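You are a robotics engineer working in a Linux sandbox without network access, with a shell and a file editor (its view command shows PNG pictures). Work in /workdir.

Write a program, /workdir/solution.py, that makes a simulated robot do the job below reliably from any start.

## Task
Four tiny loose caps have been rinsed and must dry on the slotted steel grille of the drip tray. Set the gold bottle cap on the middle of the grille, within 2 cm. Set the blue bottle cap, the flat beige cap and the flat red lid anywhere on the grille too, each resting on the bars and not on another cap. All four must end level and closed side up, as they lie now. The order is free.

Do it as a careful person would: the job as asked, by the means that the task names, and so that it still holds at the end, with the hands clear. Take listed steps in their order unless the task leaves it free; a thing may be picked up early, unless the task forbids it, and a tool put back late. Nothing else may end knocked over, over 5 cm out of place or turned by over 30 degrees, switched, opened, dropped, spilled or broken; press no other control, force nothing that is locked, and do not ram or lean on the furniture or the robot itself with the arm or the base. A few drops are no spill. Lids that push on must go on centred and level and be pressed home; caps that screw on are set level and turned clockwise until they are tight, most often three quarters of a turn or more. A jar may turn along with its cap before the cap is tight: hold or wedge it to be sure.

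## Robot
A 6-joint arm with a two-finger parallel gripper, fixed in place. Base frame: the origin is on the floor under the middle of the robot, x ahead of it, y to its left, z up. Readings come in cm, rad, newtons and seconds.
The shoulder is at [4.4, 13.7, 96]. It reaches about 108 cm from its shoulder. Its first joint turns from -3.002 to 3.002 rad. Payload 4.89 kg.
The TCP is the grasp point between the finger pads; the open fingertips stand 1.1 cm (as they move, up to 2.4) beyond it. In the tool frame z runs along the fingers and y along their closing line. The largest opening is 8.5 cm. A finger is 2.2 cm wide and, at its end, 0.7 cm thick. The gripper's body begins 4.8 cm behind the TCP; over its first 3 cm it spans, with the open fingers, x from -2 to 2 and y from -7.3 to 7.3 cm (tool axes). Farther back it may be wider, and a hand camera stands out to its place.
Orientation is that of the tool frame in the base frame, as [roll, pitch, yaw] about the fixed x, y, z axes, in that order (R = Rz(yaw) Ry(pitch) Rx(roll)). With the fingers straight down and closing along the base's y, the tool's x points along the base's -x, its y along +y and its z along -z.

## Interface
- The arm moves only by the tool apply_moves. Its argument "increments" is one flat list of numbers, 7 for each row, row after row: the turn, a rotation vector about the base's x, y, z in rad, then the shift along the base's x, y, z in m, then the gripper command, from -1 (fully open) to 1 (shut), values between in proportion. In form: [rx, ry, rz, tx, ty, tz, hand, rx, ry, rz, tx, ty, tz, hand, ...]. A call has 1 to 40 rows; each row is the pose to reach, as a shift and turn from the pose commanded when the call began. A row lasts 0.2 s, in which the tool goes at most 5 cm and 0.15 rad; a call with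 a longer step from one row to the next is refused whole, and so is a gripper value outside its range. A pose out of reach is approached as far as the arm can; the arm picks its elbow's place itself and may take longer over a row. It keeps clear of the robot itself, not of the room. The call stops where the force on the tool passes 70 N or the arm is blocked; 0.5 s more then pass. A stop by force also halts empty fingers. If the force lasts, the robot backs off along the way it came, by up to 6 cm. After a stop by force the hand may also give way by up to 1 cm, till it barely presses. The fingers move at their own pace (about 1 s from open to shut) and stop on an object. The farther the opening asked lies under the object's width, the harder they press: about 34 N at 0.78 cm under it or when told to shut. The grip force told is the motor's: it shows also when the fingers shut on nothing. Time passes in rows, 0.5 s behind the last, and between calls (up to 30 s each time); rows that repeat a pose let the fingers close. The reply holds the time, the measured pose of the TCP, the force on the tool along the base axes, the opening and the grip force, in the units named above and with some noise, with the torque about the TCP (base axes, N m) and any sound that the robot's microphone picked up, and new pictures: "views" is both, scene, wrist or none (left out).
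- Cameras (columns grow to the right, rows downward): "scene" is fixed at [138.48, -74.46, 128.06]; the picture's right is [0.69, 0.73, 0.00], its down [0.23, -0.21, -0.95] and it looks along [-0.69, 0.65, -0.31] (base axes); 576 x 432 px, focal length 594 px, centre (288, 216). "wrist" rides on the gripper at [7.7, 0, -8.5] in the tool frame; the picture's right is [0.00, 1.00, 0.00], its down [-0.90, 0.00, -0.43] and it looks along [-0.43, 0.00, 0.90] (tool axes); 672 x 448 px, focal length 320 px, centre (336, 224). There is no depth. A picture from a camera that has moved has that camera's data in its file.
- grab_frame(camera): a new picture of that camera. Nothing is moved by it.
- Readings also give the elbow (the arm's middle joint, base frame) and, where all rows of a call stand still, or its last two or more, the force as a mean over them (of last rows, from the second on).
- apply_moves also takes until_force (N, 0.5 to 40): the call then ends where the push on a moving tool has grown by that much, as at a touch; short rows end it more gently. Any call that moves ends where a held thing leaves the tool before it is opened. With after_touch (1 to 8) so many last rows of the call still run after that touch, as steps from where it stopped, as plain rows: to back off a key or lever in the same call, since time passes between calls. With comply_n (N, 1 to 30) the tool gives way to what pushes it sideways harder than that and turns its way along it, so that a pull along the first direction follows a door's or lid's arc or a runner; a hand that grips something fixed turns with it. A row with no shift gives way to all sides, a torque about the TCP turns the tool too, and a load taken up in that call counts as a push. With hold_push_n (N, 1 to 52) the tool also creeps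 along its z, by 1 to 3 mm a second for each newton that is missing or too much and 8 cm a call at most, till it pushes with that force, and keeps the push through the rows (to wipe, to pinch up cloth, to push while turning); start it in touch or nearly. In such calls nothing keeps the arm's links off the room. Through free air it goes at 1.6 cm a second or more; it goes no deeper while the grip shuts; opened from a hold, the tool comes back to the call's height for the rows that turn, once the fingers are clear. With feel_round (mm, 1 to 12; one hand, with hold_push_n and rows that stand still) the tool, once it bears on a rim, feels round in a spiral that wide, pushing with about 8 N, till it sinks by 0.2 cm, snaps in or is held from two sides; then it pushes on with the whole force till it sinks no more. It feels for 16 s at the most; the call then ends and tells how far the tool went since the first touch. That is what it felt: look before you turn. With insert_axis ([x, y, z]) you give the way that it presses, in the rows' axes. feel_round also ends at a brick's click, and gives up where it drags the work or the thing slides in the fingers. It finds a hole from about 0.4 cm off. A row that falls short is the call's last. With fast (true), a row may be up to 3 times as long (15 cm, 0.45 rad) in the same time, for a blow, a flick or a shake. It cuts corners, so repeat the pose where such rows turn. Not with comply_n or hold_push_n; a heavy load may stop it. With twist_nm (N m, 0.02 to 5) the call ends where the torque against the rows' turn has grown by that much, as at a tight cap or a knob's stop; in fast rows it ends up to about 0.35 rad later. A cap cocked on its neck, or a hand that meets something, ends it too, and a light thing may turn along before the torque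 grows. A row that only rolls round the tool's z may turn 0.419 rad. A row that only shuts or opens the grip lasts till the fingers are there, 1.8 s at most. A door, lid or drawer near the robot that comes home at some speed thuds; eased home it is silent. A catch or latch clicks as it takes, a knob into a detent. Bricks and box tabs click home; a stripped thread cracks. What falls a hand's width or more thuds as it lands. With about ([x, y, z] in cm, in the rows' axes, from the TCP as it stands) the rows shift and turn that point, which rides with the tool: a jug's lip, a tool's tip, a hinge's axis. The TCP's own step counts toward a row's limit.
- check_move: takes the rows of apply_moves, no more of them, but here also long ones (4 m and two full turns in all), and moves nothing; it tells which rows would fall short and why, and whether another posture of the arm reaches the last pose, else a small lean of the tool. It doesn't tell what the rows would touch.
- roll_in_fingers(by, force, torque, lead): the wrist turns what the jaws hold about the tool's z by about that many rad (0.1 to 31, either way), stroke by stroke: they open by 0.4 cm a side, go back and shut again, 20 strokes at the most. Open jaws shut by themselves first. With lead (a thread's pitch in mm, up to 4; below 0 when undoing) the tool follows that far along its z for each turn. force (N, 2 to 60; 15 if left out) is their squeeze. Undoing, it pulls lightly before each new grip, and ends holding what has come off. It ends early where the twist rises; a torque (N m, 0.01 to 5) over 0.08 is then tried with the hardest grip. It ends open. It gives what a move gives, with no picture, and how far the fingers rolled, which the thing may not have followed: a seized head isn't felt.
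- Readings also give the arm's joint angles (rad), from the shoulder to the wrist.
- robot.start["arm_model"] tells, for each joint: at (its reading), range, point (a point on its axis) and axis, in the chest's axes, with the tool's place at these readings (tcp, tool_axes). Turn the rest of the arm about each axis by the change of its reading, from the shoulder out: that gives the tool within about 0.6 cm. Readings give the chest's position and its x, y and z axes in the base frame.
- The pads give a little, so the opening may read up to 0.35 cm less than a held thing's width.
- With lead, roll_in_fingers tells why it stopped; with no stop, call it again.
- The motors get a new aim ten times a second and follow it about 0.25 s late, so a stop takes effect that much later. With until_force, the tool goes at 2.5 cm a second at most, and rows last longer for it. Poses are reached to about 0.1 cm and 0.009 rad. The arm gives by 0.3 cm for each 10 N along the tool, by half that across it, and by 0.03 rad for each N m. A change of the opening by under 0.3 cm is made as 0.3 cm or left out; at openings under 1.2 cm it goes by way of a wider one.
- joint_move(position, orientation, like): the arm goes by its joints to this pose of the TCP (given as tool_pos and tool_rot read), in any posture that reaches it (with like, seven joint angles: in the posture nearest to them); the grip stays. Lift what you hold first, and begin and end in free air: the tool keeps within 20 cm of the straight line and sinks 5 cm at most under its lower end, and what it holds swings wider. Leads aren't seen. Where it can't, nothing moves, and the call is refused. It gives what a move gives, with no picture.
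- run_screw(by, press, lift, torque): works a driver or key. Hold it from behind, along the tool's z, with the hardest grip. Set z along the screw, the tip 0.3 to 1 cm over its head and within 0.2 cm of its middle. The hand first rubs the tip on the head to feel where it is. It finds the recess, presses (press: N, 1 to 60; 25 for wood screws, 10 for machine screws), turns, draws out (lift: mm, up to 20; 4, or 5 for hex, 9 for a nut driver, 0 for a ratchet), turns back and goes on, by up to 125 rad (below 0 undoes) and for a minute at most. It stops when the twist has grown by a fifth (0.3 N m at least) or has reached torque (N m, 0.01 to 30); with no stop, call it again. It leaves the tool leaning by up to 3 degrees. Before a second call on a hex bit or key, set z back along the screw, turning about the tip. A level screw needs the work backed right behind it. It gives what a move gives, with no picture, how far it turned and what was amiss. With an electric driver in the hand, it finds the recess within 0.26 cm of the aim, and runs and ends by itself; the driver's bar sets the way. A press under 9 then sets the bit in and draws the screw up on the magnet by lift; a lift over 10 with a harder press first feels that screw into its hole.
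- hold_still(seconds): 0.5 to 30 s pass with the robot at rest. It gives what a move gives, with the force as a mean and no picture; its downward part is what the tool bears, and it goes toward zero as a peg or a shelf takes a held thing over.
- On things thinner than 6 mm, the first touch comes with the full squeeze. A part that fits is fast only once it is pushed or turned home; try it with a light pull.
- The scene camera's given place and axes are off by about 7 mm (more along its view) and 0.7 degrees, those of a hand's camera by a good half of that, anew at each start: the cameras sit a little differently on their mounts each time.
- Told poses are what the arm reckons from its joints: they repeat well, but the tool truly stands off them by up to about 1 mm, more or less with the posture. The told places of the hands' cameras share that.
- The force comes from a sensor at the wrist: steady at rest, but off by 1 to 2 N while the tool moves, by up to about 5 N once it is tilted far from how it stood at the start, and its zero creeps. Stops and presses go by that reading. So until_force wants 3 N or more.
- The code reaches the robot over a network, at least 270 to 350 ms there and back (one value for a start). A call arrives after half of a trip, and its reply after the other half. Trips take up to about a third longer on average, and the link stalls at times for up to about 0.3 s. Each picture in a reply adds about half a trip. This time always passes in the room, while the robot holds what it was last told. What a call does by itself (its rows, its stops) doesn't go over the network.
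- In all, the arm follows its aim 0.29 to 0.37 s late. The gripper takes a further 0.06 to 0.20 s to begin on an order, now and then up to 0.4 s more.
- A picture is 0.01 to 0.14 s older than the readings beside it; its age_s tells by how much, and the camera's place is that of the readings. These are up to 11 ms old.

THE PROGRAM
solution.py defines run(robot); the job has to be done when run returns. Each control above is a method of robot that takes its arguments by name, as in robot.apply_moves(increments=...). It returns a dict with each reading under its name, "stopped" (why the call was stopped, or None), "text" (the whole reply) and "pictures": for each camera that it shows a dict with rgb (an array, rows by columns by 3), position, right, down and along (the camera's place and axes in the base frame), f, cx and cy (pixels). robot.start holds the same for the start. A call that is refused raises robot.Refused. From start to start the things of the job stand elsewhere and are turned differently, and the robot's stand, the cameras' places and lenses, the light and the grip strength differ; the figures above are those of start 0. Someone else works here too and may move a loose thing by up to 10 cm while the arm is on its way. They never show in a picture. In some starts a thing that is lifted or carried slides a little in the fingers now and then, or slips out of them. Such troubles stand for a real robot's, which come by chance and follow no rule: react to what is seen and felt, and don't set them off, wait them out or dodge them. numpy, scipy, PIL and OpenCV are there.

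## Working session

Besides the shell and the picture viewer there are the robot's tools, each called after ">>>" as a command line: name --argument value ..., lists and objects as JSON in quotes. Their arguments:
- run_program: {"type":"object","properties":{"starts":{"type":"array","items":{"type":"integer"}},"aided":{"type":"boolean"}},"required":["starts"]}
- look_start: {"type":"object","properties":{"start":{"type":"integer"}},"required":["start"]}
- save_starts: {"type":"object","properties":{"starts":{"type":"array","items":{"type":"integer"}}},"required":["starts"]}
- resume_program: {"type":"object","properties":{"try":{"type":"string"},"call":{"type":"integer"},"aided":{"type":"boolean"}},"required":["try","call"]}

Start 0 reads:
time: 0.0
tool_pos: [45.04, 17.98, 121.99]
tool_rot: [-3.141, 0.0, -3.14]
contact_force: [0.0, 0.0, 0.0]
ft_torque: [0.0, 0.0, 0.0]
gripper_width: 8.51
grasp_force: 0.0
joint angles: [0.115, -0.176, 0.0, 1.532, 1.356, 1.571, 0.113]
elbow: [-1.5, -0.2, 137.79]
chest position: [0.02, 0.01, 96.0]
chest axes: [[1.0, 0.0, 0.0], [0.0, 1.0, 0.0], [0.0, 0.0, 1.0]]
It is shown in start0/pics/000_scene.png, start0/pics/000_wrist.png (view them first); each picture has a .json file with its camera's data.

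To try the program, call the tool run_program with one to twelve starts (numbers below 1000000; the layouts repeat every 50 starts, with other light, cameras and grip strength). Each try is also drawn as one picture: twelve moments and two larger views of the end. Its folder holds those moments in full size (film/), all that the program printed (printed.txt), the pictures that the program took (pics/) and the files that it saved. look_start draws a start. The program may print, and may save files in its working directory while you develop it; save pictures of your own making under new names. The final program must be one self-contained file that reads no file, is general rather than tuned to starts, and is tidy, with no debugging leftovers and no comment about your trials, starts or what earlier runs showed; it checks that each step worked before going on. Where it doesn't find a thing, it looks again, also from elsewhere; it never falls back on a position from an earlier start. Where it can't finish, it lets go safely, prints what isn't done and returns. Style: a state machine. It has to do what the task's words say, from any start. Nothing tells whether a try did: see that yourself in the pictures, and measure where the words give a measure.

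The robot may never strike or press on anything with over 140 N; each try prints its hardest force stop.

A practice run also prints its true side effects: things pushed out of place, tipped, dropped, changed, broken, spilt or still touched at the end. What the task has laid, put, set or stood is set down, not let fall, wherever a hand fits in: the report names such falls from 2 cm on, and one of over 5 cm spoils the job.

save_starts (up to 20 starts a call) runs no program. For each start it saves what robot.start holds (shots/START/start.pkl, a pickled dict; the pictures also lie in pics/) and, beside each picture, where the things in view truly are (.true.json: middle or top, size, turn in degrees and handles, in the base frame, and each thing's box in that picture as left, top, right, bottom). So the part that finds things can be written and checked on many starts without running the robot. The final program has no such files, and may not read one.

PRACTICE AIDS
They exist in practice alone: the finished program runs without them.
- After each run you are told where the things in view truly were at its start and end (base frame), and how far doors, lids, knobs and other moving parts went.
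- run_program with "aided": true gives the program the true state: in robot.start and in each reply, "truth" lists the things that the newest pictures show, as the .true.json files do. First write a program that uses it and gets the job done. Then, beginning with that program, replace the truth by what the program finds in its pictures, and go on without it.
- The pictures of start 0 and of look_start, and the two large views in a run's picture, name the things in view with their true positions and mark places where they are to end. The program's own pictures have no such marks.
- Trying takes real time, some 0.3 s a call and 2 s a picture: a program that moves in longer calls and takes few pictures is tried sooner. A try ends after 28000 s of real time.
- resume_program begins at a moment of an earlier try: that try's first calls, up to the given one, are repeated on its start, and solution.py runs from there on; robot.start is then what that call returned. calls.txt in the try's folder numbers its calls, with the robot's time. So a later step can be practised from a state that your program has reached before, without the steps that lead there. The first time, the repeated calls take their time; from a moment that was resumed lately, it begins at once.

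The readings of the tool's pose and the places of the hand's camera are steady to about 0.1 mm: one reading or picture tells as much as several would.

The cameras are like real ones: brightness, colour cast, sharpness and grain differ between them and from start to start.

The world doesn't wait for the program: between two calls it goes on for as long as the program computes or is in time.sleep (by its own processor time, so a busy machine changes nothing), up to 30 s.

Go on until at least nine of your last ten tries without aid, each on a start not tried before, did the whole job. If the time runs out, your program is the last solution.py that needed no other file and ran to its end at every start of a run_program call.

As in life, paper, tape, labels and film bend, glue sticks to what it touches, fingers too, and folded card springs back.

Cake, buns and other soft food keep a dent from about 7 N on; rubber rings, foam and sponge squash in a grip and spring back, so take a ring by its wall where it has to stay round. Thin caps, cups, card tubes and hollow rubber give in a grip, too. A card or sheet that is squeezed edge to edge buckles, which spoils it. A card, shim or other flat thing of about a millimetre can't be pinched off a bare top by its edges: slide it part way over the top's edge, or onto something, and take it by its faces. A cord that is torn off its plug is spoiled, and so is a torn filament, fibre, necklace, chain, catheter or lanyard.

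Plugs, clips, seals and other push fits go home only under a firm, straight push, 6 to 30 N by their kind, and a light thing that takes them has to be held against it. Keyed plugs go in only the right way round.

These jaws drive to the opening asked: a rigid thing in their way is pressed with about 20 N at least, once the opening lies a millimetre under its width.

```bash
cd /workdir; ls -laR . | head -50; for f in start0/pics/*.json; do echo $f; cat $f; echo; done; nproc; free -g; python -V
```

```text
.:
total 16
drwxr-xr-x  4 agent agent 4096 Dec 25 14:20 .
drwxr-xr-x 22 root  root  4096 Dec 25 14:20 ..
drwxr-xr-x  2 agent agent 4096 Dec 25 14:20 pics
drwxr-xr-x  3 agent agent 4096 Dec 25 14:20 start0

./pics:
total 8
drwxr-xr-x 2 agent agent 4096 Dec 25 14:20 .
drwxr-xr-x 4 agent agent 4096 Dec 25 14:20 ..

./start0:
total 12
drwxr-xr-x 3 agent agent 4096 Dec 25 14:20 .
drwxr-xr-x 4 agent agent 4096 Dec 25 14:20 ..
drwxr-xr-x 2 agent agent 4096 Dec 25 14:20 pics

./start0/pics:
total 872
drwxr-xr-x 2 agent agent   4096 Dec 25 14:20 .
drwxr-xr-x 3 agent agent   4096 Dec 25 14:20 ..
-rw-r--r-- 1 agent agent    197 Jan  1  1970 000_scene.json
-rw-r--r-- 1 agent agent 386906 Jan  1  1970 000_scene.png
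-rw-r--r-- 1 agent agent    193 Jan  1  1970 000_wrist.json
-rw-r--r-- 1 agent agent 486515 Jan  1  1970 000_wrist.png
start0/pics/000_scene.json
{"position": [138.48, -74.46, 128.06], "right": [0.6863, 0.7273, 0.0], "down": [0.2251, -0.2124, -0.9509], "along": [-0.6916, 0.6526, -0.3095], "f": 593.5, "cx": 288.0, "cy": 216.0, "age_s": 0.049}
start0/pics/000_wrist.json
{"position": [37.35, 17.99, 130.39], "right": [-0.0027, 1.0, 0.0006], "down": [0.9027, 0.0022, 0.4304], "along": [0.4304, 0.0018, -0.9027], "f": 320.3, "cx": 336.0, "cy": 224.0, "age_s": 0.033}
2
               total        used        free      shared  buff/cache   available
Mem:               3           0           3           0           0           3
Swap:              0           0           0
Python 3.13.15
```

View /workdir/start0/pics/000_scene.png

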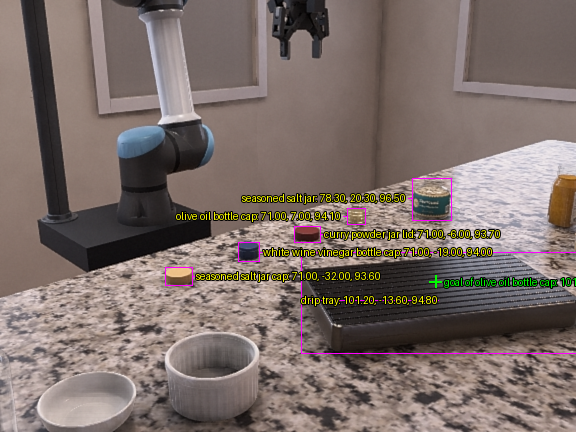

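View /workdir/start0/pics/000_wrist.png

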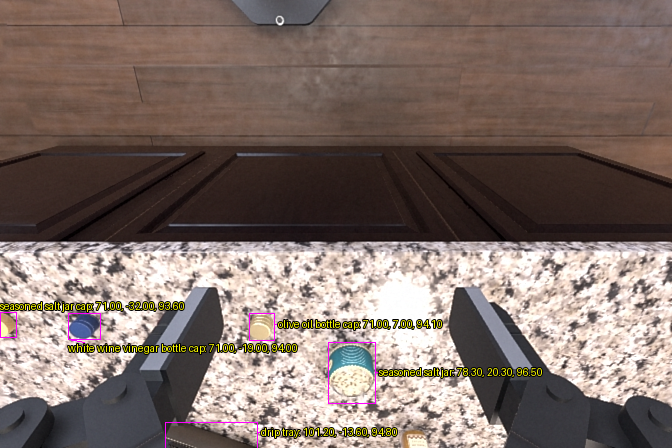

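>>> save_starts --starts '[0,1,2,3,4,5,6,7,8,9,10,11,12,13,14,15,16,17,18,19]'

```text
shots/0: start.pkl, pics/000_scene.true.json, pics/000_wrist.true.json
shots/1: start.pkl, pics/000_scene.true.json, pics/000_wrist.true.json
shots/2: start.pkl, pics/000_scene.true.json, pics/000_wrist.true.json
shots/3: start.pkl, pics/000_scene.true.json, pics/000_wrist.true.json
shots/4: start.pkl, pics/000_scene.true.json, pics/000_wrist.true.json
shots/5: start.pkl, pics/000_scene.true.json, pics/000_wrist.true.json
shots/6: start.pkl, pics/000_scene.true.json, pics/000_wrist.true.json
shots/7: start.pkl, pics/000_scene.true.json, pics/000_wrist.true.json
shots/8: start.pkl, pics/000_scene.true.json, pics/000_wrist.true.json
shots/9: start.pkl, pics/000_scene.true.json, pics/000_wrist.true.json
shots/10: start.pkl, pics/000_scene.true.json, pics/000_wrist.true.json
shots/11: start.pkl, pics/000_scene.true.json, pics/000_wrist.true.json
shots/12: start.pkl, pics/000_scene.true.json, pics/000_wrist.true.json
shots/13: start.pkl, pics/000_scene.true.json, pics/000_wrist.true.json
shots/14: start.pkl, pics/000_scene.true.json, pics/000_wrist.true.json
shots/15: start.pkl, pics/000_scene.true.json, pics/000_wrist.true.json
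shots/16: start.pkl, pics/000_scene.true.json, pics/000_wrist.true.json
shots/17: start.pkl, pics/000_scene.true.json, pics/000_wrist.true.json
shots/18: start.pkl, pics/000_scene.true.json, pics/000_wrist.true.json
shots/19: start.pkl, pics/000_scene.true.json, pics/000_wrist.true.json
```

```bash
cd /workdir; ls -R shots/0; cat shots/0/pics/*.true.json; python -c "
import pickle
s=pickle.load(open('shots/0/start.pkl','rb'))
for k,v in s.items():
    if k=='pictures':
        for c,p in v.items(): print(c,{a:(b if a!='rgb' else b.shape) for a,b in p.items()})
    else: print(k,repr(v))
"; pip list 2>/dev/null
```

```text
shots/0:
pics
start.pkl

shots/0/pics:
000_scene.json
000_scene.png
000_scene.true.json
000_wrist.json
000_wrist.png
000_wrist.true.json
{"time_s": 0.0, "things": [{"name": "olive oil bottle cap", "centre": [71.0, 7.0, 94.1], "size": [3.3, 3.3, 2.2], "yaw": -90.0, "tilt": 0, "foot_top_z": [93.0, 95.2], "box": [347, 208, 365, 224]}, {"name": "drip tray", "centre": [101.2, -13.6, 94.8], "size": [31.0, 16.6, 3.7], "yaw": 59.0, "tilt": 0, "foot_top_z": [93.0, 96.7], "box": [301, 252, 576, 353]}, {"name": "seasoned salt jar cap", "centre": [71.0, -32.0, 93.6], "size": [3.8, 3.7, 1.3], "yaw": -90.0, "tilt": 0, "foot_top_z": [93.0, 94.3], "box": [165, 267, 192, 285]}, {"name": "white wine vinegar bottle cap", "centre": [71.0, -19.0, 94.0], "size": [3.3, 3.2, 2.0], "yaw": -90.0, "tilt": 0, "foot_top_z": [93.0, 95.0], "box": [238, 242, 259, 261]}, {"name": "curry powder jar lid", "centre": [71.0, -6.0, 93.7], "size": [4.5, 4.4, 1.4], "yaw": -90.0, "tilt": 0, "foot_top_z": [93.0, 94.4], "box": [294, 226, 320, 242]}, {"name": "seasoned salt jar", "centre": [78.3, 20.3, 96.5], "size": [6.9, 6.9, 7.1], "yaw": 10.0, "tilt": 0, "foot_top_z": [93.0, 100.1], "box": [412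, 178, 451, 220]}]}{"time_s": 0.0, "things": [{"name": "olive oil bottle cap", "centre": [71.0, 7.0, 94.1], "size": [3.3, 3.3, 2.2], "yaw": -90.0, "tilt": 0, "foot_top_z": [93.0, 95.2], "box": [249, 313, 274, 340]}, {"name": "drip tray", "centre": [101.2, -13.6, 94.8], "size": [31.0, 16.6, 3.7], "yaw": 59.0, "tilt": 0, "foot_top_z": [93.0, 96.7], "box": [165, 422, 257, 448]}, {"name": "seasoned salt jar cap", "centre": [71.0, -32.0, 93.6], "size": [3.8, 3.7, 1.3], "yaw": -90.0, "tilt": 0, "foot_top_z": [93.0, 94.3], "box": [0, 312, 16, 337]}, {"name": "white wine vinegar bottle cap", "centre": [71.0, -19.0, 94.0], "size": [3.3, 3.2, 2.0], "yaw": -90.0, "tilt": 0, "foot_top_z": [93.0, 95.0], "box": [68, 313, 100, 339]}, {"name": "curry powder jar lid", "centre": [71.0, -6.0, 93.7], "size": [4.5, 4.4, 1.4], "yaw": -90.0, "tilt": 0, "foot_top_z": [93.0, 94.4]}, {"name": "seasoned salt jar", "centre": [78.3, 20.3, 96.5], "size": [6.9, 6.9, 7.1], "yaw": 10.0, "tilt": 0, "foot_top_z": [93.0, 100.1], "box": [328, 342, 375, 403]}]}stopped None
text 'time: 0.0\ntool_pos: [45.04, 17.98, 121.99]\ntool_rot: [-3.141, 0.0, -3.14]\ncontact_force: [0.0, 0.0, 0.0]\nft_torque: [0.0, 0.0, 0.0]\ngripper_width: 8.51\ngrasp_force: 0.0\njoint angles: [0.115, -0.176, 0.0, 1.532, 1.356, 1.571, 0.113]\nelbow: [-1.5, -0.2, 137.79]\nchest position: [0.02, 0.01, 96.0]\nchest axes: [[1.0, 0.0, 0.0], [0.0, 1.0, 0.0], [0.0, 0.0, 1.0]]'
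time 0.0
tool_pos [45.04, 17.98, 121.99]
tool_rot [-3.141, 0.0, -3.14]
contact_force [0.0, 0.0, 0.0]
ft_torque [0.0, 0.0, 0.0]
gripper_width 8.51
grasp_force 0.0
joint angles [0.115, -0.176, 0.0, 1.532, 1.356, 1.571, 0.113]
elbow [-1.5, -0.2, 137.79]
chest position [0.02, 0.01, 96.0]
chest axes [[1.0, 0.0, 0.0], [0.0, 1.0, 0.0], [0.0, 0.0, 1.0]]
scene {'position': array([138.48, -74.46, 128.06]), 'right': array([0.6863, 0.7273, 0.    ]), 'down': array([ 0.2251, -0.2124, -0.9509]), 'along': array([-0.6916,  0.6526, -0.3095]), 'f': 593.5, 'cx': 288.0, 'cy': 216.0, 'age_s': 0.049, 'rgb': (432, 576, 3)}
wrist {'position': array([ 37.35,  17.99, 130.39]), 'right': array([-2.7e-03,  1.0e+00,  6.0e-04]), 'down': array([0.9027, 0.0022, 0.4304]), 'along': array([ 0.4304,  0.0018, -0.9027]), 'f': 320.3, 'cx': 336.0, 'cy': 224.0, 'age_s': 0.033, 'rgb': (448, 672, 3)}
arm_model {'at': [0.11449, -0.17663, 0.0, 1.53292, 1.35682, 1.57097, 0.11257], 'range': [[-2.96706, 2.96706], [-1.65806, 1.95477], [0.0, 0.0], [0.03491, 2.86234], [-1.15192, 4.76475], [-2.96706, 2.96706], [-3.05433, 3.05433]], 'point': [[6.0, 0.0, 0.0], [4.42, 13.71, 0.0], [4.42, 13.71, 0.0], [-1.5, -0.16, 41.84], [36.55, 4.22, 50.18], [35.1, 16.84, 50.18], [45.04, 17.98, 40.19]], 'axis': [[0.0, 0.0, 1.0], [-0.1143, 0.9934, 0.0], [0.0, 0.0, 0.0], [-0.1143, 0.9934, 0.0], [0.1143, -0.9934, 0.0], [-0.9934, -0.1143, -0.0005], [0.0005, -0.0001, -1.0]], 'slides': [False, False, False, False, False, False, False], 'tcp': [45.05, 17.98, 25.98], 'tool_axes': [[-1.0, -0.0019, -0.0005], [-0.0019, 1.0, -0.0001], [0.0005, -0.0001, -1.0]]}
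```

>>> save_starts --starts '[20,21,22,23,24,25,26,27,28,29]'

```text
shots/20: start.pkl, pics/000_scene.true.json, pics/000_wrist.true.json
shots/21: start.pkl, pics/000_scene.true.json, pics/000_wrist.true.json
shots/22: start.pkl, pics/000_scene.true.json, pics/000_wrist.true.json
shots/23: start.pkl, pics/000_scene.true.json, pics/000_wrist.true.json
shots/24: start.pkl, pics/000_scene.true.json, pics/000_wrist.true.json
shots/25: start.pkl, pics/000_scene.true.json, pics/000_wrist.true.json
shots/26: start.pkl, pics/000_scene.true.json, pics/000_wrist.true.json
shots/27: start.pkl, pics/000_scene.true.json, pics/000_wrist.true.json
shots/28: start.pkl, pics/000_scene.true.json, pics/000_wrist.true.json
shots/29: start.pkl, pics/000_scene.true.json, pics/000_wrist.true.json
```

```bash
cd /workdir; cat > summ.py <<'E'
import pickle,json,glob,sys
import numpy as np
from PIL import Image
ids=sorted(int(p.split('/')[1]) for p in glob.glob('shots/*'))
for i in ids:
    s=pickle.load(open(f'shots/{i}/start.pkl','rb'))
    th={}
    for c in ('scene','wrist'):
        for t in json.load(open(f'shots/{i}/pics/000_{c}.true.json'))['things']: th[t['name']]=t
    print(i,s['tool_pos'],s['tool_rot'],s['chest position'],'cam',s['pictures']['scene']['position'],s['pictures']['scene']['f'],s['pictures']['wrist']['f'])
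    for n,t in sorted(th.items()): print('    ',n,t['centre'],t['size'],t['yaw'],t['foot_top_z'])
E
python summ.py
```

```text
0 [45.04, 17.98, 121.99] [-3.141, 0.0, -3.14] [0.02, 0.01, 96.0] cam [138.48 -74.46 128.06] 593.5 320.3
     curry powder jar lid [71.0, -6.0, 93.7] [4.5, 4.4, 1.4] -90.0 [93.0, 94.4]
     drip tray [101.2, -13.6, 94.8] [31.0, 16.6, 3.7] 59.0 [93.0, 96.7]
     olive oil bottle cap [71.0, 7.0, 94.1] [3.3, 3.3, 2.2] -90.0 [93.0, 95.2]
     seasoned salt jar [78.3, 20.3, 96.5] [6.9, 6.9, 7.1] 10.0 [93.0, 100.1]
     seasoned salt jar cap [71.0, -32.0, 93.6] [3.8, 3.7, 1.3] -90.0 [93.0, 94.3]
     white wine vinegar bottle cap [71.0, -19.0, 94.0] [3.3, 3.2, 2.0] -90.0 [93.0, 95.0]
1 [35.93, 30.98, 122.92] [3.14, 0.0, 3.141] [0.0, 0.01, 96.01] cam [ 46.21  88.24 134.18] 593.5 320.3
     curry powder jar lid [71.0, 4.0, 93.7] [4.5, 4.4, 1.4] -90.0 [93.0, 94.4]
     drip tray [92.6, 1.3, 94.8] [31.0, 16.6, 3.7] 144.0 [93.0, 96.7]
     olive oil bottle cap [71.0, 17.0, 94.1] [3.3, 3.3, 2.2] -90.0 [93.0, 95.2]
     seasoned salt jar cap [71.0, -22.0, 93.6] [3.8, 3.7, 1.3] -90.0 [93.0, 94.3]
     white wine vinegar bottle cap [71.0, -9.0, 94.0] [3.3, 3.2, 2.0] -90.0 [93.0, 95.0]
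2 [55.77, -24.5, 114.44] [-3.14, 0.0, -3.141] [-0.01, -0.0, 96.01] cam [112.8   72.08 130.06] 477.7 320.3
     curry powder jar lid [66.0, -1.0, 93.7] [4.5, 4.4, 1.4] -90.0 [93.0, 94.4]
     drip tray [99.2, -24.2, 94.8] [31.0, 16.6, 3.7] -3.0 [93.0, 96.7]
     olive oil bottle cap [66.0, 12.0, 94.1] [3.3, 3.3, 2.2] -90.0 [93.0, 95.2]
     ramekin [92.0, -40.0, 95.3] [9.0, 8.8, 4.6] -90.0 [93.0, 97.6]
     seasoned salt jar cap [66.0, -27.0, 93.6] [3.8, 3.7, 1.3] -90.0 [93.0, 94.3]
     white wine vinegar bottle cap [66.0, -14.0, 94.0] [3.3, 3.2, 2.0] -90.0 [93.0, 95.0]
3 [43.54, 18.74, 118.85] [3.14, -0.002, 3.141] [0.0, -0.0, 96.01] cam [ 27.03  65.84 129.78] 593.5 320.3
     curry powder jar lid [66.0, 4.0, 93.7] [4.5, 4.4, 1.4] -90.0 [93.0, 94.4]
     drip tray [95.1, -7.7, 94.8] [31.0, 16.6, 3.7] -115.0 [93.0, 96.7]
     olive oil bottle cap [66.0, 17.0, 94.1] [3.3, 3.3, 2.2] -90.0 [93.0, 95.2]
     seasoned salt jar cap [66.0, -22.0, 93.6] [3.8, 3.7, 1.3] -90.0 [93.0, 94.3]
     white wine vinegar bottle cap [66.0, -9.0, 94.0] [3.3, 3.2, 2.0] -90.0 [93.0, 95.0]
4 [47.47, -15.74, 123.72] [3.142, 0.0, 3.142] [0.0, 0.0, 96.0] cam [ 40.82  65.84 136.11] 593.5 320.3
     curry powder jar lid [66.0, -1.0, 93.7] [4.5, 4.4, 1.4] -90.0 [93.0, 94.4]
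     drip tray [91.0, -17.0, 94.8] [31.0, 16.6, 3.7] 73.0 [93.0, 96.7]
     olive oil bottle cap [66.0, 12.0, 94.1] [3.3, 3.3, 2.2] -90.0 [93.0, 95.2]
     seasoned salt jar cap [66.0, -27.0, 93.6] [3.8, 3.7, 1.3] -90.0 [93.0, 94.3]
     white wine vinegar bottle cap [66.0, -14.0, 94.0] [3.3, 3.2, 2.0] -90.0 [93.0, 95.0]
5 [46.85, 22.29, 116.39] [-3.14, 0.002, 3.14] [-0.0, 0.0, 96.0] cam [ 14.69 -62.93 142.16] 509.3 320.3
     curry powder jar [76.1, 15.8, 98.5] [4.8, 4.8, 11.0] 142.0 [93.0, 104.0]
     curry powder jar lid [61.0, -1.0, 93.7] [4.5, 4.4, 1.4] -90.0 [93.0, 94.4]
     drip tray [83.7, -14.5, 94.8] [31.0, 16.6, 3.7] -23.0 [93.0, 96.7]
     olive oil bottle cap [61.0, 12.0, 94.1] [3.3, 3.3, 2.2] -90.0 [93.0, 95.2]
     seasoned salt jar [79.8, 36.3, 96.5] [6.9, 6.9, 7.1] 155.0 [93.0, 100.1]
     seasoned salt jar cap [61.0, -27.0, 93.6] [3.8, 3.7, 1.3] -90.0 [93.0, 94.3]
     white wine vinegar bottle cap [61.0, -14.0, 94.0] [3.3, 3.2, 2.0] -90.0 [93.0, 95.0]
6 [53.87, -22.95, 115.04] [-3.14, 0.0, 3.141] [-0.0, -0.0, 95.99] cam [149.68  17.25 139.07] 593.5 320.3
     curry powder jar lid [66.0, -1.0, 93.7] [4.5, 4.4, 1.4] -90.0 [93.0, 94.4]
     drip tray [90.6, -14.4, 94.8] [31.0, 16.6, 3.7] -177.0 [93.0, 96.7]
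     olive oil bottle cap [66.0, 12.0, 94.1] [3.3, 3.3, 2.2] -90.0 [93.0, 95.2]
     seasoned salt jar cap [66.0, -27.0, 93.6] [3.8, 3.7, 1.3] -90.0 [93.0, 94.3]
     white wine vinegar bottle cap [66.0, -14.0, 94.0] [3.3, 3.2, 2.0] -90.0 [93.0, 95.0]
7 [50.06, -25.17, 118.21] [3.14, 0.0, 3.142] [-0.01, 0.0, 95.99] cam [109.08  64.26 138.42] 499.3 320.3
     curry powder jar lid [61.0, -1.0, 93.7] [4.5, 4.4, 1.4] -90.0 [93.0, 94.4]
     drip tray [87.7, -14.3, 94.8] [31.0, 16.6, 3.7] 172.0 [93.0, 96.7]
     olive oil bottle cap [61.0, 12.0, 94.1] [3.3, 3.3, 2.2] -90.0 [93.0, 95.2]
     seasoned salt jar cap [61.0, -27.0, 93.6] [3.8, 3.7, 1.3] -90.0 [93.0, 94.3]
     white wine vinegar bottle cap [61.0, -14.0, 94.0] [3.3, 3.2, 2.0] -90.0 [93.0, 95.0]
8 [58.28, -0.56, 115.3] [-3.141, 0.002, 3.142] [0.02, -0.01, 96.0] cam [ 79.21  74.8  131.74] 558.5 320.3
     curry powder jar lid [66.0, -1.0, 93.7] [4.5, 4.4, 1.4] -90.0 [93.0, 94.4]
     drip tray [87.9, -16.6, 94.8] [31.0, 16.6, 3.7] 26.0 [93.0, 96.7]
     olive oil bottle cap [66.0, 12.0, 94.1] [3.3, 3.3, 2.2] -90.0 [93.0, 95.2]
     seasoned salt jar [78.0, 21.7, 96.5] [6.9, 6.9, 7.1] 164.0 [93.0, 100.1]
     seasoned salt jar cap [66.0, -27.0, 93.6] [3.8, 3.7, 1.3] -90.0 [93.0, 94.3]
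     white wine vinegar bottle cap [66.0, -14.0, 94.0] [3.3, 3.2, 2.0] -90.0 [93.0, 95.0]
9 [32.63, 21.03, 123.17] [-3.142, 0.0, 3.142] [0.01, 0.0, 96.01] cam [138.86 -59.64 146.57] 446.7 320.3
     curry powder jar lid [71.0, -1.0, 93.7] [4.5, 4.4, 1.4] -90.0 [93.0, 94.4]
     drip tray [94.3, -18.1, 94.8] [31.0, 16.6, 3.7] -22.0 [93.0, 96.7]
     olive oil bottle cap [71.0, 12.0, 94.1] [3.3, 3.3, 2.2] -90.0 [93.0, 95.2]
     seasoned salt jar cap [71.0, -27.0, 93.6] [3.8, 3.7, 1.3] -90.0 [93.0, 94.3]
     white wine vinegar bottle cap [71.0, -14.0, 94.0] [3.3, 3.2, 2.0] -90.0 [93.0, 95.0]
10 [46.75, 23.45, 118.66] [-3.142, 0.002, -3.142] [0.01, -0.0, 96.01] cam [ 63.66 -79.72 123.27] 533.1 320.3
     curry powder jar lid [66.0, 4.0, 93.7] [4.5, 4.4, 1.4] -90.0 [93.0, 94.4]
     drip tray [87.3, 2.8, 94.8] [31.0, 16.6, 3.7] 83.0 [93.0, 96.7]
     olive oil bottle cap [66.0, 17.0, 94.1] [3.3, 3.3, 2.2] -90.0 [93.0, 95.2]
     seasoned salt jar cap [66.0, -22.0, 93.6] [3.8, 3.7, 1.3] -90.0 [93.0, 94.3]
     white wine vinegar bottle cap [66.0, -9.0, 94.0] [3.3, 3.2, 2.0] -90.0 [93.0, 95.0]
11 [54.87, -11.46, 121.74] [3.142, 0.0, 3.14] [-0.0, 0.01, 96.0] cam [105.86 -78.53 131.52] 518.7 320.3
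     curry powder jar lid [66.0, 4.0, 93.7] [4.5, 4.4, 1.4] -90.0 [93.0, 94.4]
     drip tray [91.7, 0.6, 94.8] [31.0, 16.6, 3.7] -167.0 [93.0, 96.7]
     olive oil bottle cap [66.0, 17.0, 94.1] [3.3, 3.3, 2.2] -90.0 [93.0, 95.2]
     seasoned salt jar cap [66.0, -22.0, 93.6] [3.8, 3.7, 1.3] -90.0 [93.0, 94.3]
     white wine vinegar bottle cap [66.0, -9.0, 94.0] [3.3, 3.2, 2.0] -90.0 [93.0, 95.0]
12 [45.7, 5.45, 121.16] [-3.141, 0.0, 3.141] [0.0, 0.01, 95.99] cam [ 26.59  67.69 130.15] 593.5 320.3
     curry powder jar lid [66.0, 4.0, 93.7] [4.5, 4.4, 1.4] -90.0 [93.0, 94.4]
     drip tray [107.4, -8.3, 94.8] [31.0, 16.6, 3.7] 47.0 [93.0, 96.7]
     olive oil bottle cap [66.0, 17.0, 94.1] [3.3, 3.3, 2.2] -90.0 [93.0, 95.2]
     seasoned salt jar cap [66.0, -22.0, 93.6] [3.8, 3.7, 1.3] -90.0 [93.0, 94.3]
     white wine vinegar bottle cap [66.0, -9.0, 94.0] [3.3, 3.2, 2.0] -90.0 [93.0, 95.0]
13 [45.82, -12.06, 123.0] [-3.14, 0.0, -3.14] [-0.01, 0.0, 95.99] cam [150.48 -48.08 139.82] 507.6 320.3
     curry powder jar lid [66.0, -1.0, 93.7] [4.5, 4.4, 1.4] -90.0 [93.0, 94.4]
     drip tray [94.5, -18.9, 94.8] [31.0, 16.6, 3.7] -27.0 [93.0, 96.7]
     olive oil bottle cap [66.0, 12.0, 94.1] [3.3, 3.3, 2.2] -90.0 [93.0, 95.2]
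     seasoned salt jar cap [66.0, -27.0, 93.6] [3.8, 3.7, 1.3] -90.0 [93.0, 94.3]
     white wine vinegar bottle cap [66.0, -14.0, 94.0] [3.3, 3.2, 2.0] -90.0 [93.0, 95.0]
14 [51.85, -21.34, 118.63] [-3.141, 0.0, -3.142] [-0.0, 0.01, 96.0] cam [ 77.56 -98.12 123.83] 471.9 320.3
     curry powder jar lid [71.0, -6.0, 93.7] [4.5, 4.4, 1.4] -90.0 [93.0, 94.4]
     drip tray [102.3, -8.6, 94.8] [31.0, 16.6, 3.7] -127.0 [93.0, 96.7]
     olive oil bottle cap [71.0, 7.0, 94.1] [3.3, 3.3, 2.2] -90.0 [93.0, 95.2]
     seasoned salt jar cap [71.0, -32.0, 93.6] [3.8, 3.7, 1.3] -90.0 [93.0, 94.3]
     white wine vinegar bottle cap [71.0, -19.0, 94.0] [3.3, 3.2, 2.0] -90.0 [93.0, 95.0]
15 [53.3, 27.05, 114.19] [3.141, 0.002, -3.14] [-0.0, 0.02, 96.0] cam [166.88 -10.92 144.9 ] 550.2 320.3
     curry powder jar lid [71.0, -1.0, 93.7] [4.5, 4.4, 1.4] -90.0 [93.0, 94.4]
     drip tray [103.4, -13.6, 94.8] [31.0, 16.6, 3.7] -20.0 [93.0, 96.7]
     olive oil bottle cap [71.0, 12.0, 94.1] [3.3, 3.3, 2.2] -90.0 [93.0, 95.2]
     seasoned salt jar cap [71.0, -27.0, 93.6] [3.8, 3.7, 1.3] -90.0 [93.0, 94.3]
     white wine vinegar bottle cap [71.0, -14.0, 94.0] [3.3, 3.2, 2.0] -90.0 [93.0, 95.0]
16 [43.08, 15.12, 121.16] [-3.14, 0.002, -3.141] [0.01, 0.0, 96.0] cam [160.15 -23.85 135.37] 570.6 320.3
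     curry powder jar lid [66.0, -6.0, 93.7] [4.5, 4.4, 1.4] -90.0 [93.0, 94.4]
     drip tray [96.2, -18.6, 94.8] [31.0, 16.6, 3.7] 165.0 [93.0, 96.7]
     olive oil bottle cap [66.0, 7.0, 94.1] [3.3, 3.3, 2.2] -90.0 [93.0, 95.2]
     seasoned salt jar [79.4, 12.6, 96.5] [6.9, 6.9, 7.1] 46.0 [93.0, 100.1]
     seasoned salt jar cap [66.0, -32.0, 93.6] [3.8, 3.7, 1.3] -90.0 [93.0, 94.3]
     white wine vinegar bottle cap [66.0, -19.0, 94.0] [3.3, 3.2, 2.0] -90.0 [93.0, 95.0]
17 [34.37, 32.61, 122.8] [-3.14, 0.0, 3.14] [-0.01, -0.01, 95.99] cam [ -8.63 -93.71 130.26] 593.5 320.3
     curry powder jar lid [71.0, 4.0, 93.7] [4.5, 4.4, 1.4] -90.0 [93.0, 94.4]
     drip tray [105.5, 1.8, 94.8] [31.0, 16.6, 3.7] 102.0 [93.0, 96.7]
     olive oil bottle cap [71.0, 17.0, 94.1] [3.3, 3.3, 2.2] -90.0 [93.0, 95.2]
     seasoned salt jar cap [71.0, -22.0, 93.6] [3.8, 3.7, 1.3] -90.0 [93.0, 94.3]
     white wine vinegar bottle cap [71.0, -9.0, 94.0] [3.3, 3.2, 2.0] -90.0 [93.0, 95.0]
18 [38.63, -27.31, 116.75] [3.14, 0.0, 3.142] [-0.01, -0.02, 96.0] cam [120.13  63.1  132.91] 528.3 320.3
     curry powder jar lid [71.0, 4.0, 93.7] [4.5, 4.4, 1.4] -90.0 [93.0, 94.4]
     drip tray [97.5, -5.7, 94.8] [31.0, 16.6, 3.7] -87.0 [93.0, 96.7]
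     olive oil bottle cap [71.0, 17.0, 94.1] [3.3, 3.3, 2.2] -90.0 [93.0, 95.2]
     seasoned salt jar cap [71.0, -22.0, 93.6] [3.8, 3.7, 1.3] -90.0 [93.0, 94.3]
     white wine vinegar bottle cap [71.0, -9.0, 94.0] [3.3, 3.2, 2.0] -90.0 [93.0, 95.0]
19 [36.46, -42.47, 117.78] [3.142, 0.0, -3.14] [0.01, -0.01, 96.0] cam [127.9  -66.37 139.32] 593.5 320.3
     curry powder jar lid [66.0, -1.0, 93.7] [4.5, 4.4, 1.4] -90.0 [93.0, 94.4]
     drip tray [84.8, -2.6, 94.8] [31.0, 16.6, 3.7] 102.0 [93.0, 96.7]
     olive oil bottle cap [66.0, 12.0, 94.1] [3.3, 3.3, 2.2] -90.0 [93.0, 95.2]
     seasoned salt jar cap [66.0, -27.0, 93.6] [3.8, 3.7, 1.3] -90.0 [93.0, 94.3]
     white wine vinegar bottle cap [66.0, -14.0, 94.0] [3.3, 3.2, 2.0] -90.0 [93.0, 95.0]
20 [46.78, -26.08, 115.72] [3.142, 0.0, 3.141] [-0.01, -0.0, 96.0] cam [ 29.66  66.31 122.58] 593.5 320.3
     curry powder jar lid [71.0, 4.0, 93.7] [4.5, 4.4, 1.4] -90.0 [93.0, 94.4]
     drip tray [107.5, -11.9, 94.8] [31.0, 16.6, 3.7] -4.0 [93.0, 96.7]
     olive oil bottle cap [71.0, 17.0, 94.1] [3.3, 3.3, 2.2] -90.0 [93.0, 95.2]
     seasoned salt jar cap [71.0, -22.0, 93.6] [3.8, 3.7, 1.3] -90.0 [93.0, 94.3]
     white wine vinegar bottle cap [71.0, -9.0, 94.0] [3.3, 3.2, 2.0] -90.0 [93.0, 95.0]
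21 [49.78, -0.37, 120.08] [-3.141, 0.0, -3.142] [-0.02, -0.01, 95.99] cam [147.98  39.94 139.48] 510.4 320.3
     curry powder jar lid [66.0, -6.0, 93.7] [4.5, 4.4, 1.4] -90.0 [93.0, 94.4]
     drip tray [102.9, -12.8, 94.8] [31.0, 16.6, 3.7] 52.0 [93.0, 96.7]
     olive oil bottle cap [66.0, 7.0, 94.1] [3.3, 3.3, 2.2] -90.0 [93.0, 95.2]
     seasoned salt jar cap [66.0, -32.0, 93.6] [3.8, 3.7, 1.3] -90.0 [93.0, 94.3]
     white wine vinegar bottle cap [66.0, -19.0, 94.0] [3.3, 3.2, 2.0] -90.0 [93.0, 95.0]
22 [42.84, 20.3, 118.98] [3.138, 0.0, 3.142] [0.0, 0.01, 96.0] cam [154.51  38.68 143.49] 593.0 320.3
     curry powder jar lid [71.0, -1.0, 93.7] [4.5, 4.4, 1.4] -90.0 [93.0, 94.4]
     drip tray [104.8, -4.9, 94.8] [31.0, 16.6, 3.7] 2.0 [93.0, 96.7]
     olive oil bottle cap [71.0, 12.0, 94.1] [3.3, 3.3, 2.2] -90.0 [93.0, 95.2]
     seasoned salt jar cap [71.0, -27.0, 93.6] [3.8, 3.7, 1.3] -90.0 [93.0, 94.3]
     white wine vinegar bottle cap [71.0, -14.0, 94.0] [3.3, 3.2, 2.0] -90.0 [93.0, 95.0]
23 [51.35, 31.61, 116.31] [3.142, 0.002, -3.14] [0.0, 0.01, 96.0] cam [122.89  75.97 145.3 ] 489.9 320.3
     curry powder jar lid [66.0, -1.0, 93.7] [4.5, 4.4, 1.4] -90.0 [93.0, 94.4]
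     drip tray [100.6, -17.7, 94.8] [31.0, 16.6, 3.7] 8.0 [93.0, 96.7]
     olive oil bottle cap [66.0, 12.0, 94.1] [3.3, 3.3, 2.2] -90.0 [93.0, 95.2]
     seasoned salt jar cap [66.0, -27.0, 93.6] [3.8, 3.7, 1.3] -90.0 [93.0, 94.3]
     white wine vinegar bottle cap [66.0, -14.0, 94.0] [3.3, 3.2, 2.0] -90.0 [93.0, 95.0]
24 [63.32, 4.6, 112.79] [3.141, -0.002, -3.142] [-0.02, 0.02, 96.01] cam [ 81.71 -91.61 123.66] 422.4 320.3
     curry powder jar [94.1, 32.5, 98.5] [4.8, 4.8, 11.0] 108.0 [93.0, 104.0]
     curry powder jar lid [71.0, 4.0, 93.7] [4.5, 4.4, 1.4] -90.0 [93.0, 94.4]
     drip tray [108.5, -5.2, 94.8] [31.0, 16.6, 3.7] 41.0 [93.0, 96.7]
     olive oil bottle cap [71.0, 17.0, 94.1] [3.3, 3.3, 2.2] -90.0 [93.0, 95.2]
     seasoned salt jar [81.0, 37.7, 96.5] [6.9, 6.9, 7.1] -77.0 [93.0, 100.1]
     seasoned salt jar cap [71.0, -22.0, 93.6] [3.8, 3.7, 1.3] -90.0 [93.0, 94.3]
     white wine vinegar bottle cap [71.0, -9.0, 94.0] [3.3, 3.2, 2.0] -90.0 [93.0, 95.0]
25 [50.79, 12.42, 120.82] [3.14, 0.0, -3.142] [-0.0, 0.01, 96.0] cam [118.58 -90.85 130.9 ] 533.8 320.3
     curry powder jar lid [66.0, -6.0, 93.7] [4.5, 4.4, 1.4] -90.0 [93.0, 94.4]
     drip tray [101.3, -19.5, 94.8] [31.0, 16.6, 3.7] 144.0 [93.0, 96.7]
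     olive oil bottle cap [66.0, 7.0, 94.1] [3.3, 3.3, 2.2] -90.0 [93.0, 95.2]
     seasoned salt jar [83.9, 25.3, 96.5] [6.9, 6.9, 7.1] -21.0 [93.0, 100.1]
     seasoned salt jar cap [66.0, -32.0, 93.6] [3.8, 3.7, 1.3] -90.0 [93.0, 94.3]
     white wine vinegar bottle cap [66.0, -19.0, 94.0] [3.3, 3.2, 2.0] -90.0 [93.0, 95.0]
26 [43.83, 18.1, 122.47] [3.14, 0.0, 3.141] [-0.02, 0.0, 96.01] cam [ 88.52 -93.67 126.71] 484.4 320.3
     curry powder jar lid [66.0, -6.0, 93.7] [4.5, 4.4, 1.4] -90.0 [93.0, 94.4]
     drip tray [91.8, -17.1, 94.8] [31.0, 16.6, 3.7] -51.0 [93.0, 96.7]
     olive oil bottle cap [66.0, 7.0, 94.1] [3.3, 3.3, 2.2] -90.0 [93.0, 95.2]
     seasoned salt jar cap [66.0, -32.0, 93.6] [3.8, 3.7, 1.3] -90.0 [93.0, 94.3]
     white wine vinegar bottle cap [66.0, -19.0, 94.0] [3.3, 3.2, 2.0] -90.0 [93.0, 95.0]
27 [55.81, -5.39, 113.43] [3.141, 0.0, -3.14] [0.0, -0.0, 96.01] cam [ 89.34  86.76 125.73] 488.7 320.3
     curry powder jar lid [66.0, 4.0, 93.7] [4.5, 4.4, 1.4] -90.0 [93.0, 94.4]
     drip tray [104.3, -7.3, 94.8] [31.0, 16.6, 3.7] -39.0 [93.0, 96.7]
     olive oil bottle cap [66.0, 17.0, 94.1] [3.3, 3.3, 2.2] -90.0 [93.0, 95.2]
     seasoned salt jar cap [66.0, -22.0, 93.6] [3.8, 3.7, 1.3] -90.0 [93.0, 94.3]
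     white wine vinegar bottle cap [66.0, -9.0, 94.0] [3.3, 3.2, 2.0] -90.0 [93.0, 95.0]
28 [43.75, 18.28, 122.79] [3.14, -0.002, 3.14] [-0.01, 0.0, 96.01] cam [148.71 -44.55 139.01] 500.6 320.3
     curry powder jar lid [66.0, -1.0, 93.7] [4.5, 4.4, 1.4] -90.0 [93.0, 94.4]
     drip tray [95.3, -9.4, 94.8] [31.0, 16.6, 3.7] -44.0 [93.0, 96.7]
     olive oil bottle cap [66.0, 12.0, 94.1] [3.3, 3.3, 2.2] -90.0 [93.0, 95.2]
     seasoned salt jar cap [66.0, -27.0, 93.6] [3.8, 3.7, 1.3] -90.0 [93.0, 94.3]
     white wine vinegar bottle cap [66.0, -14.0, 94.0] [3.3, 3.2, 2.0] -90.0 [93.0, 95.0]
29 [54.31, 6.85, 113.2] [3.14, 0.002, 3.141] [0.01, -0.01, 96.0] cam [ 22.83 -77.1  142.05] 521.1 320.3
     curry powder jar lid [61.0, -6.0, 93.7] [4.5, 4.4, 1.4] -90.0 [93.0, 94.4]
     drip tray [97.0, -12.8, 94.8] [31.0, 16.6, 3.7] -9.0 [93.0, 96.7]
     olive oil bottle cap [61.0, 7.0, 94.1] [3.3, 3.3, 2.2] -90.0 [93.0, 95.2]
     seasoned salt jar [80.1, 23.2, 96.5] [6.9, 6.9, 7.1] 150.0 [93.0, 100.1]
     seasoned salt jar cap [61.0, -32.0, 93.6] [3.8, 3.7, 1.3] -90.0 [93.0, 94.3]
     white wine vinegar bottle cap [61.0, -19.0, 94.0] [3.3, 3.2, 2.0] -90.0 [93.0, 95.0]
```

```bash
cd /workdir; mkdir -p v; cat > mont.py <<'E'
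import sys
from PIL import Image, ImageDraw
def mont(files,out,cols,labels=None,scale=1.0):
    ims=[Image.open(f).convert('RGB') if isinstance(f,str) else Image.fromarray(f) for f in files]
    if scale!=1: ims=[i.resize((int(i.width*scale),int(i.height*scale)),Image.LANCZOS) for i in ims]
    w=max(i.width for i in ims);h=max(i.height for i in ims)
    rows=(len(ims)+cols-1)//cols
    M=Image.new('RGB',(w*cols,h*rows))
    for k,i in enumerate(ims):
        if labels: ImageDraw.Draw(i).text((3,3),str(labels[k]),fill=(255,255,0))
        M.paste(i,((k%cols)*w,(k//cols)*h))
    M.save(out)
E
python -c "
from mont import mont
mont([f'shots/{i}/pics/000_scene.png' for i in range(0,12)],'v/a.png',3,range(0,12))
mont([f'shots/{i}/pics/000_scene.png' for i in range(12,24)],'v/b.png',3,range(12,24))
mont([f'shots/{i}/pics/000_wrist.png' for i in range(0,12)],'v/c.png',3,range(0,12))
"
```

```text
(no output)
```

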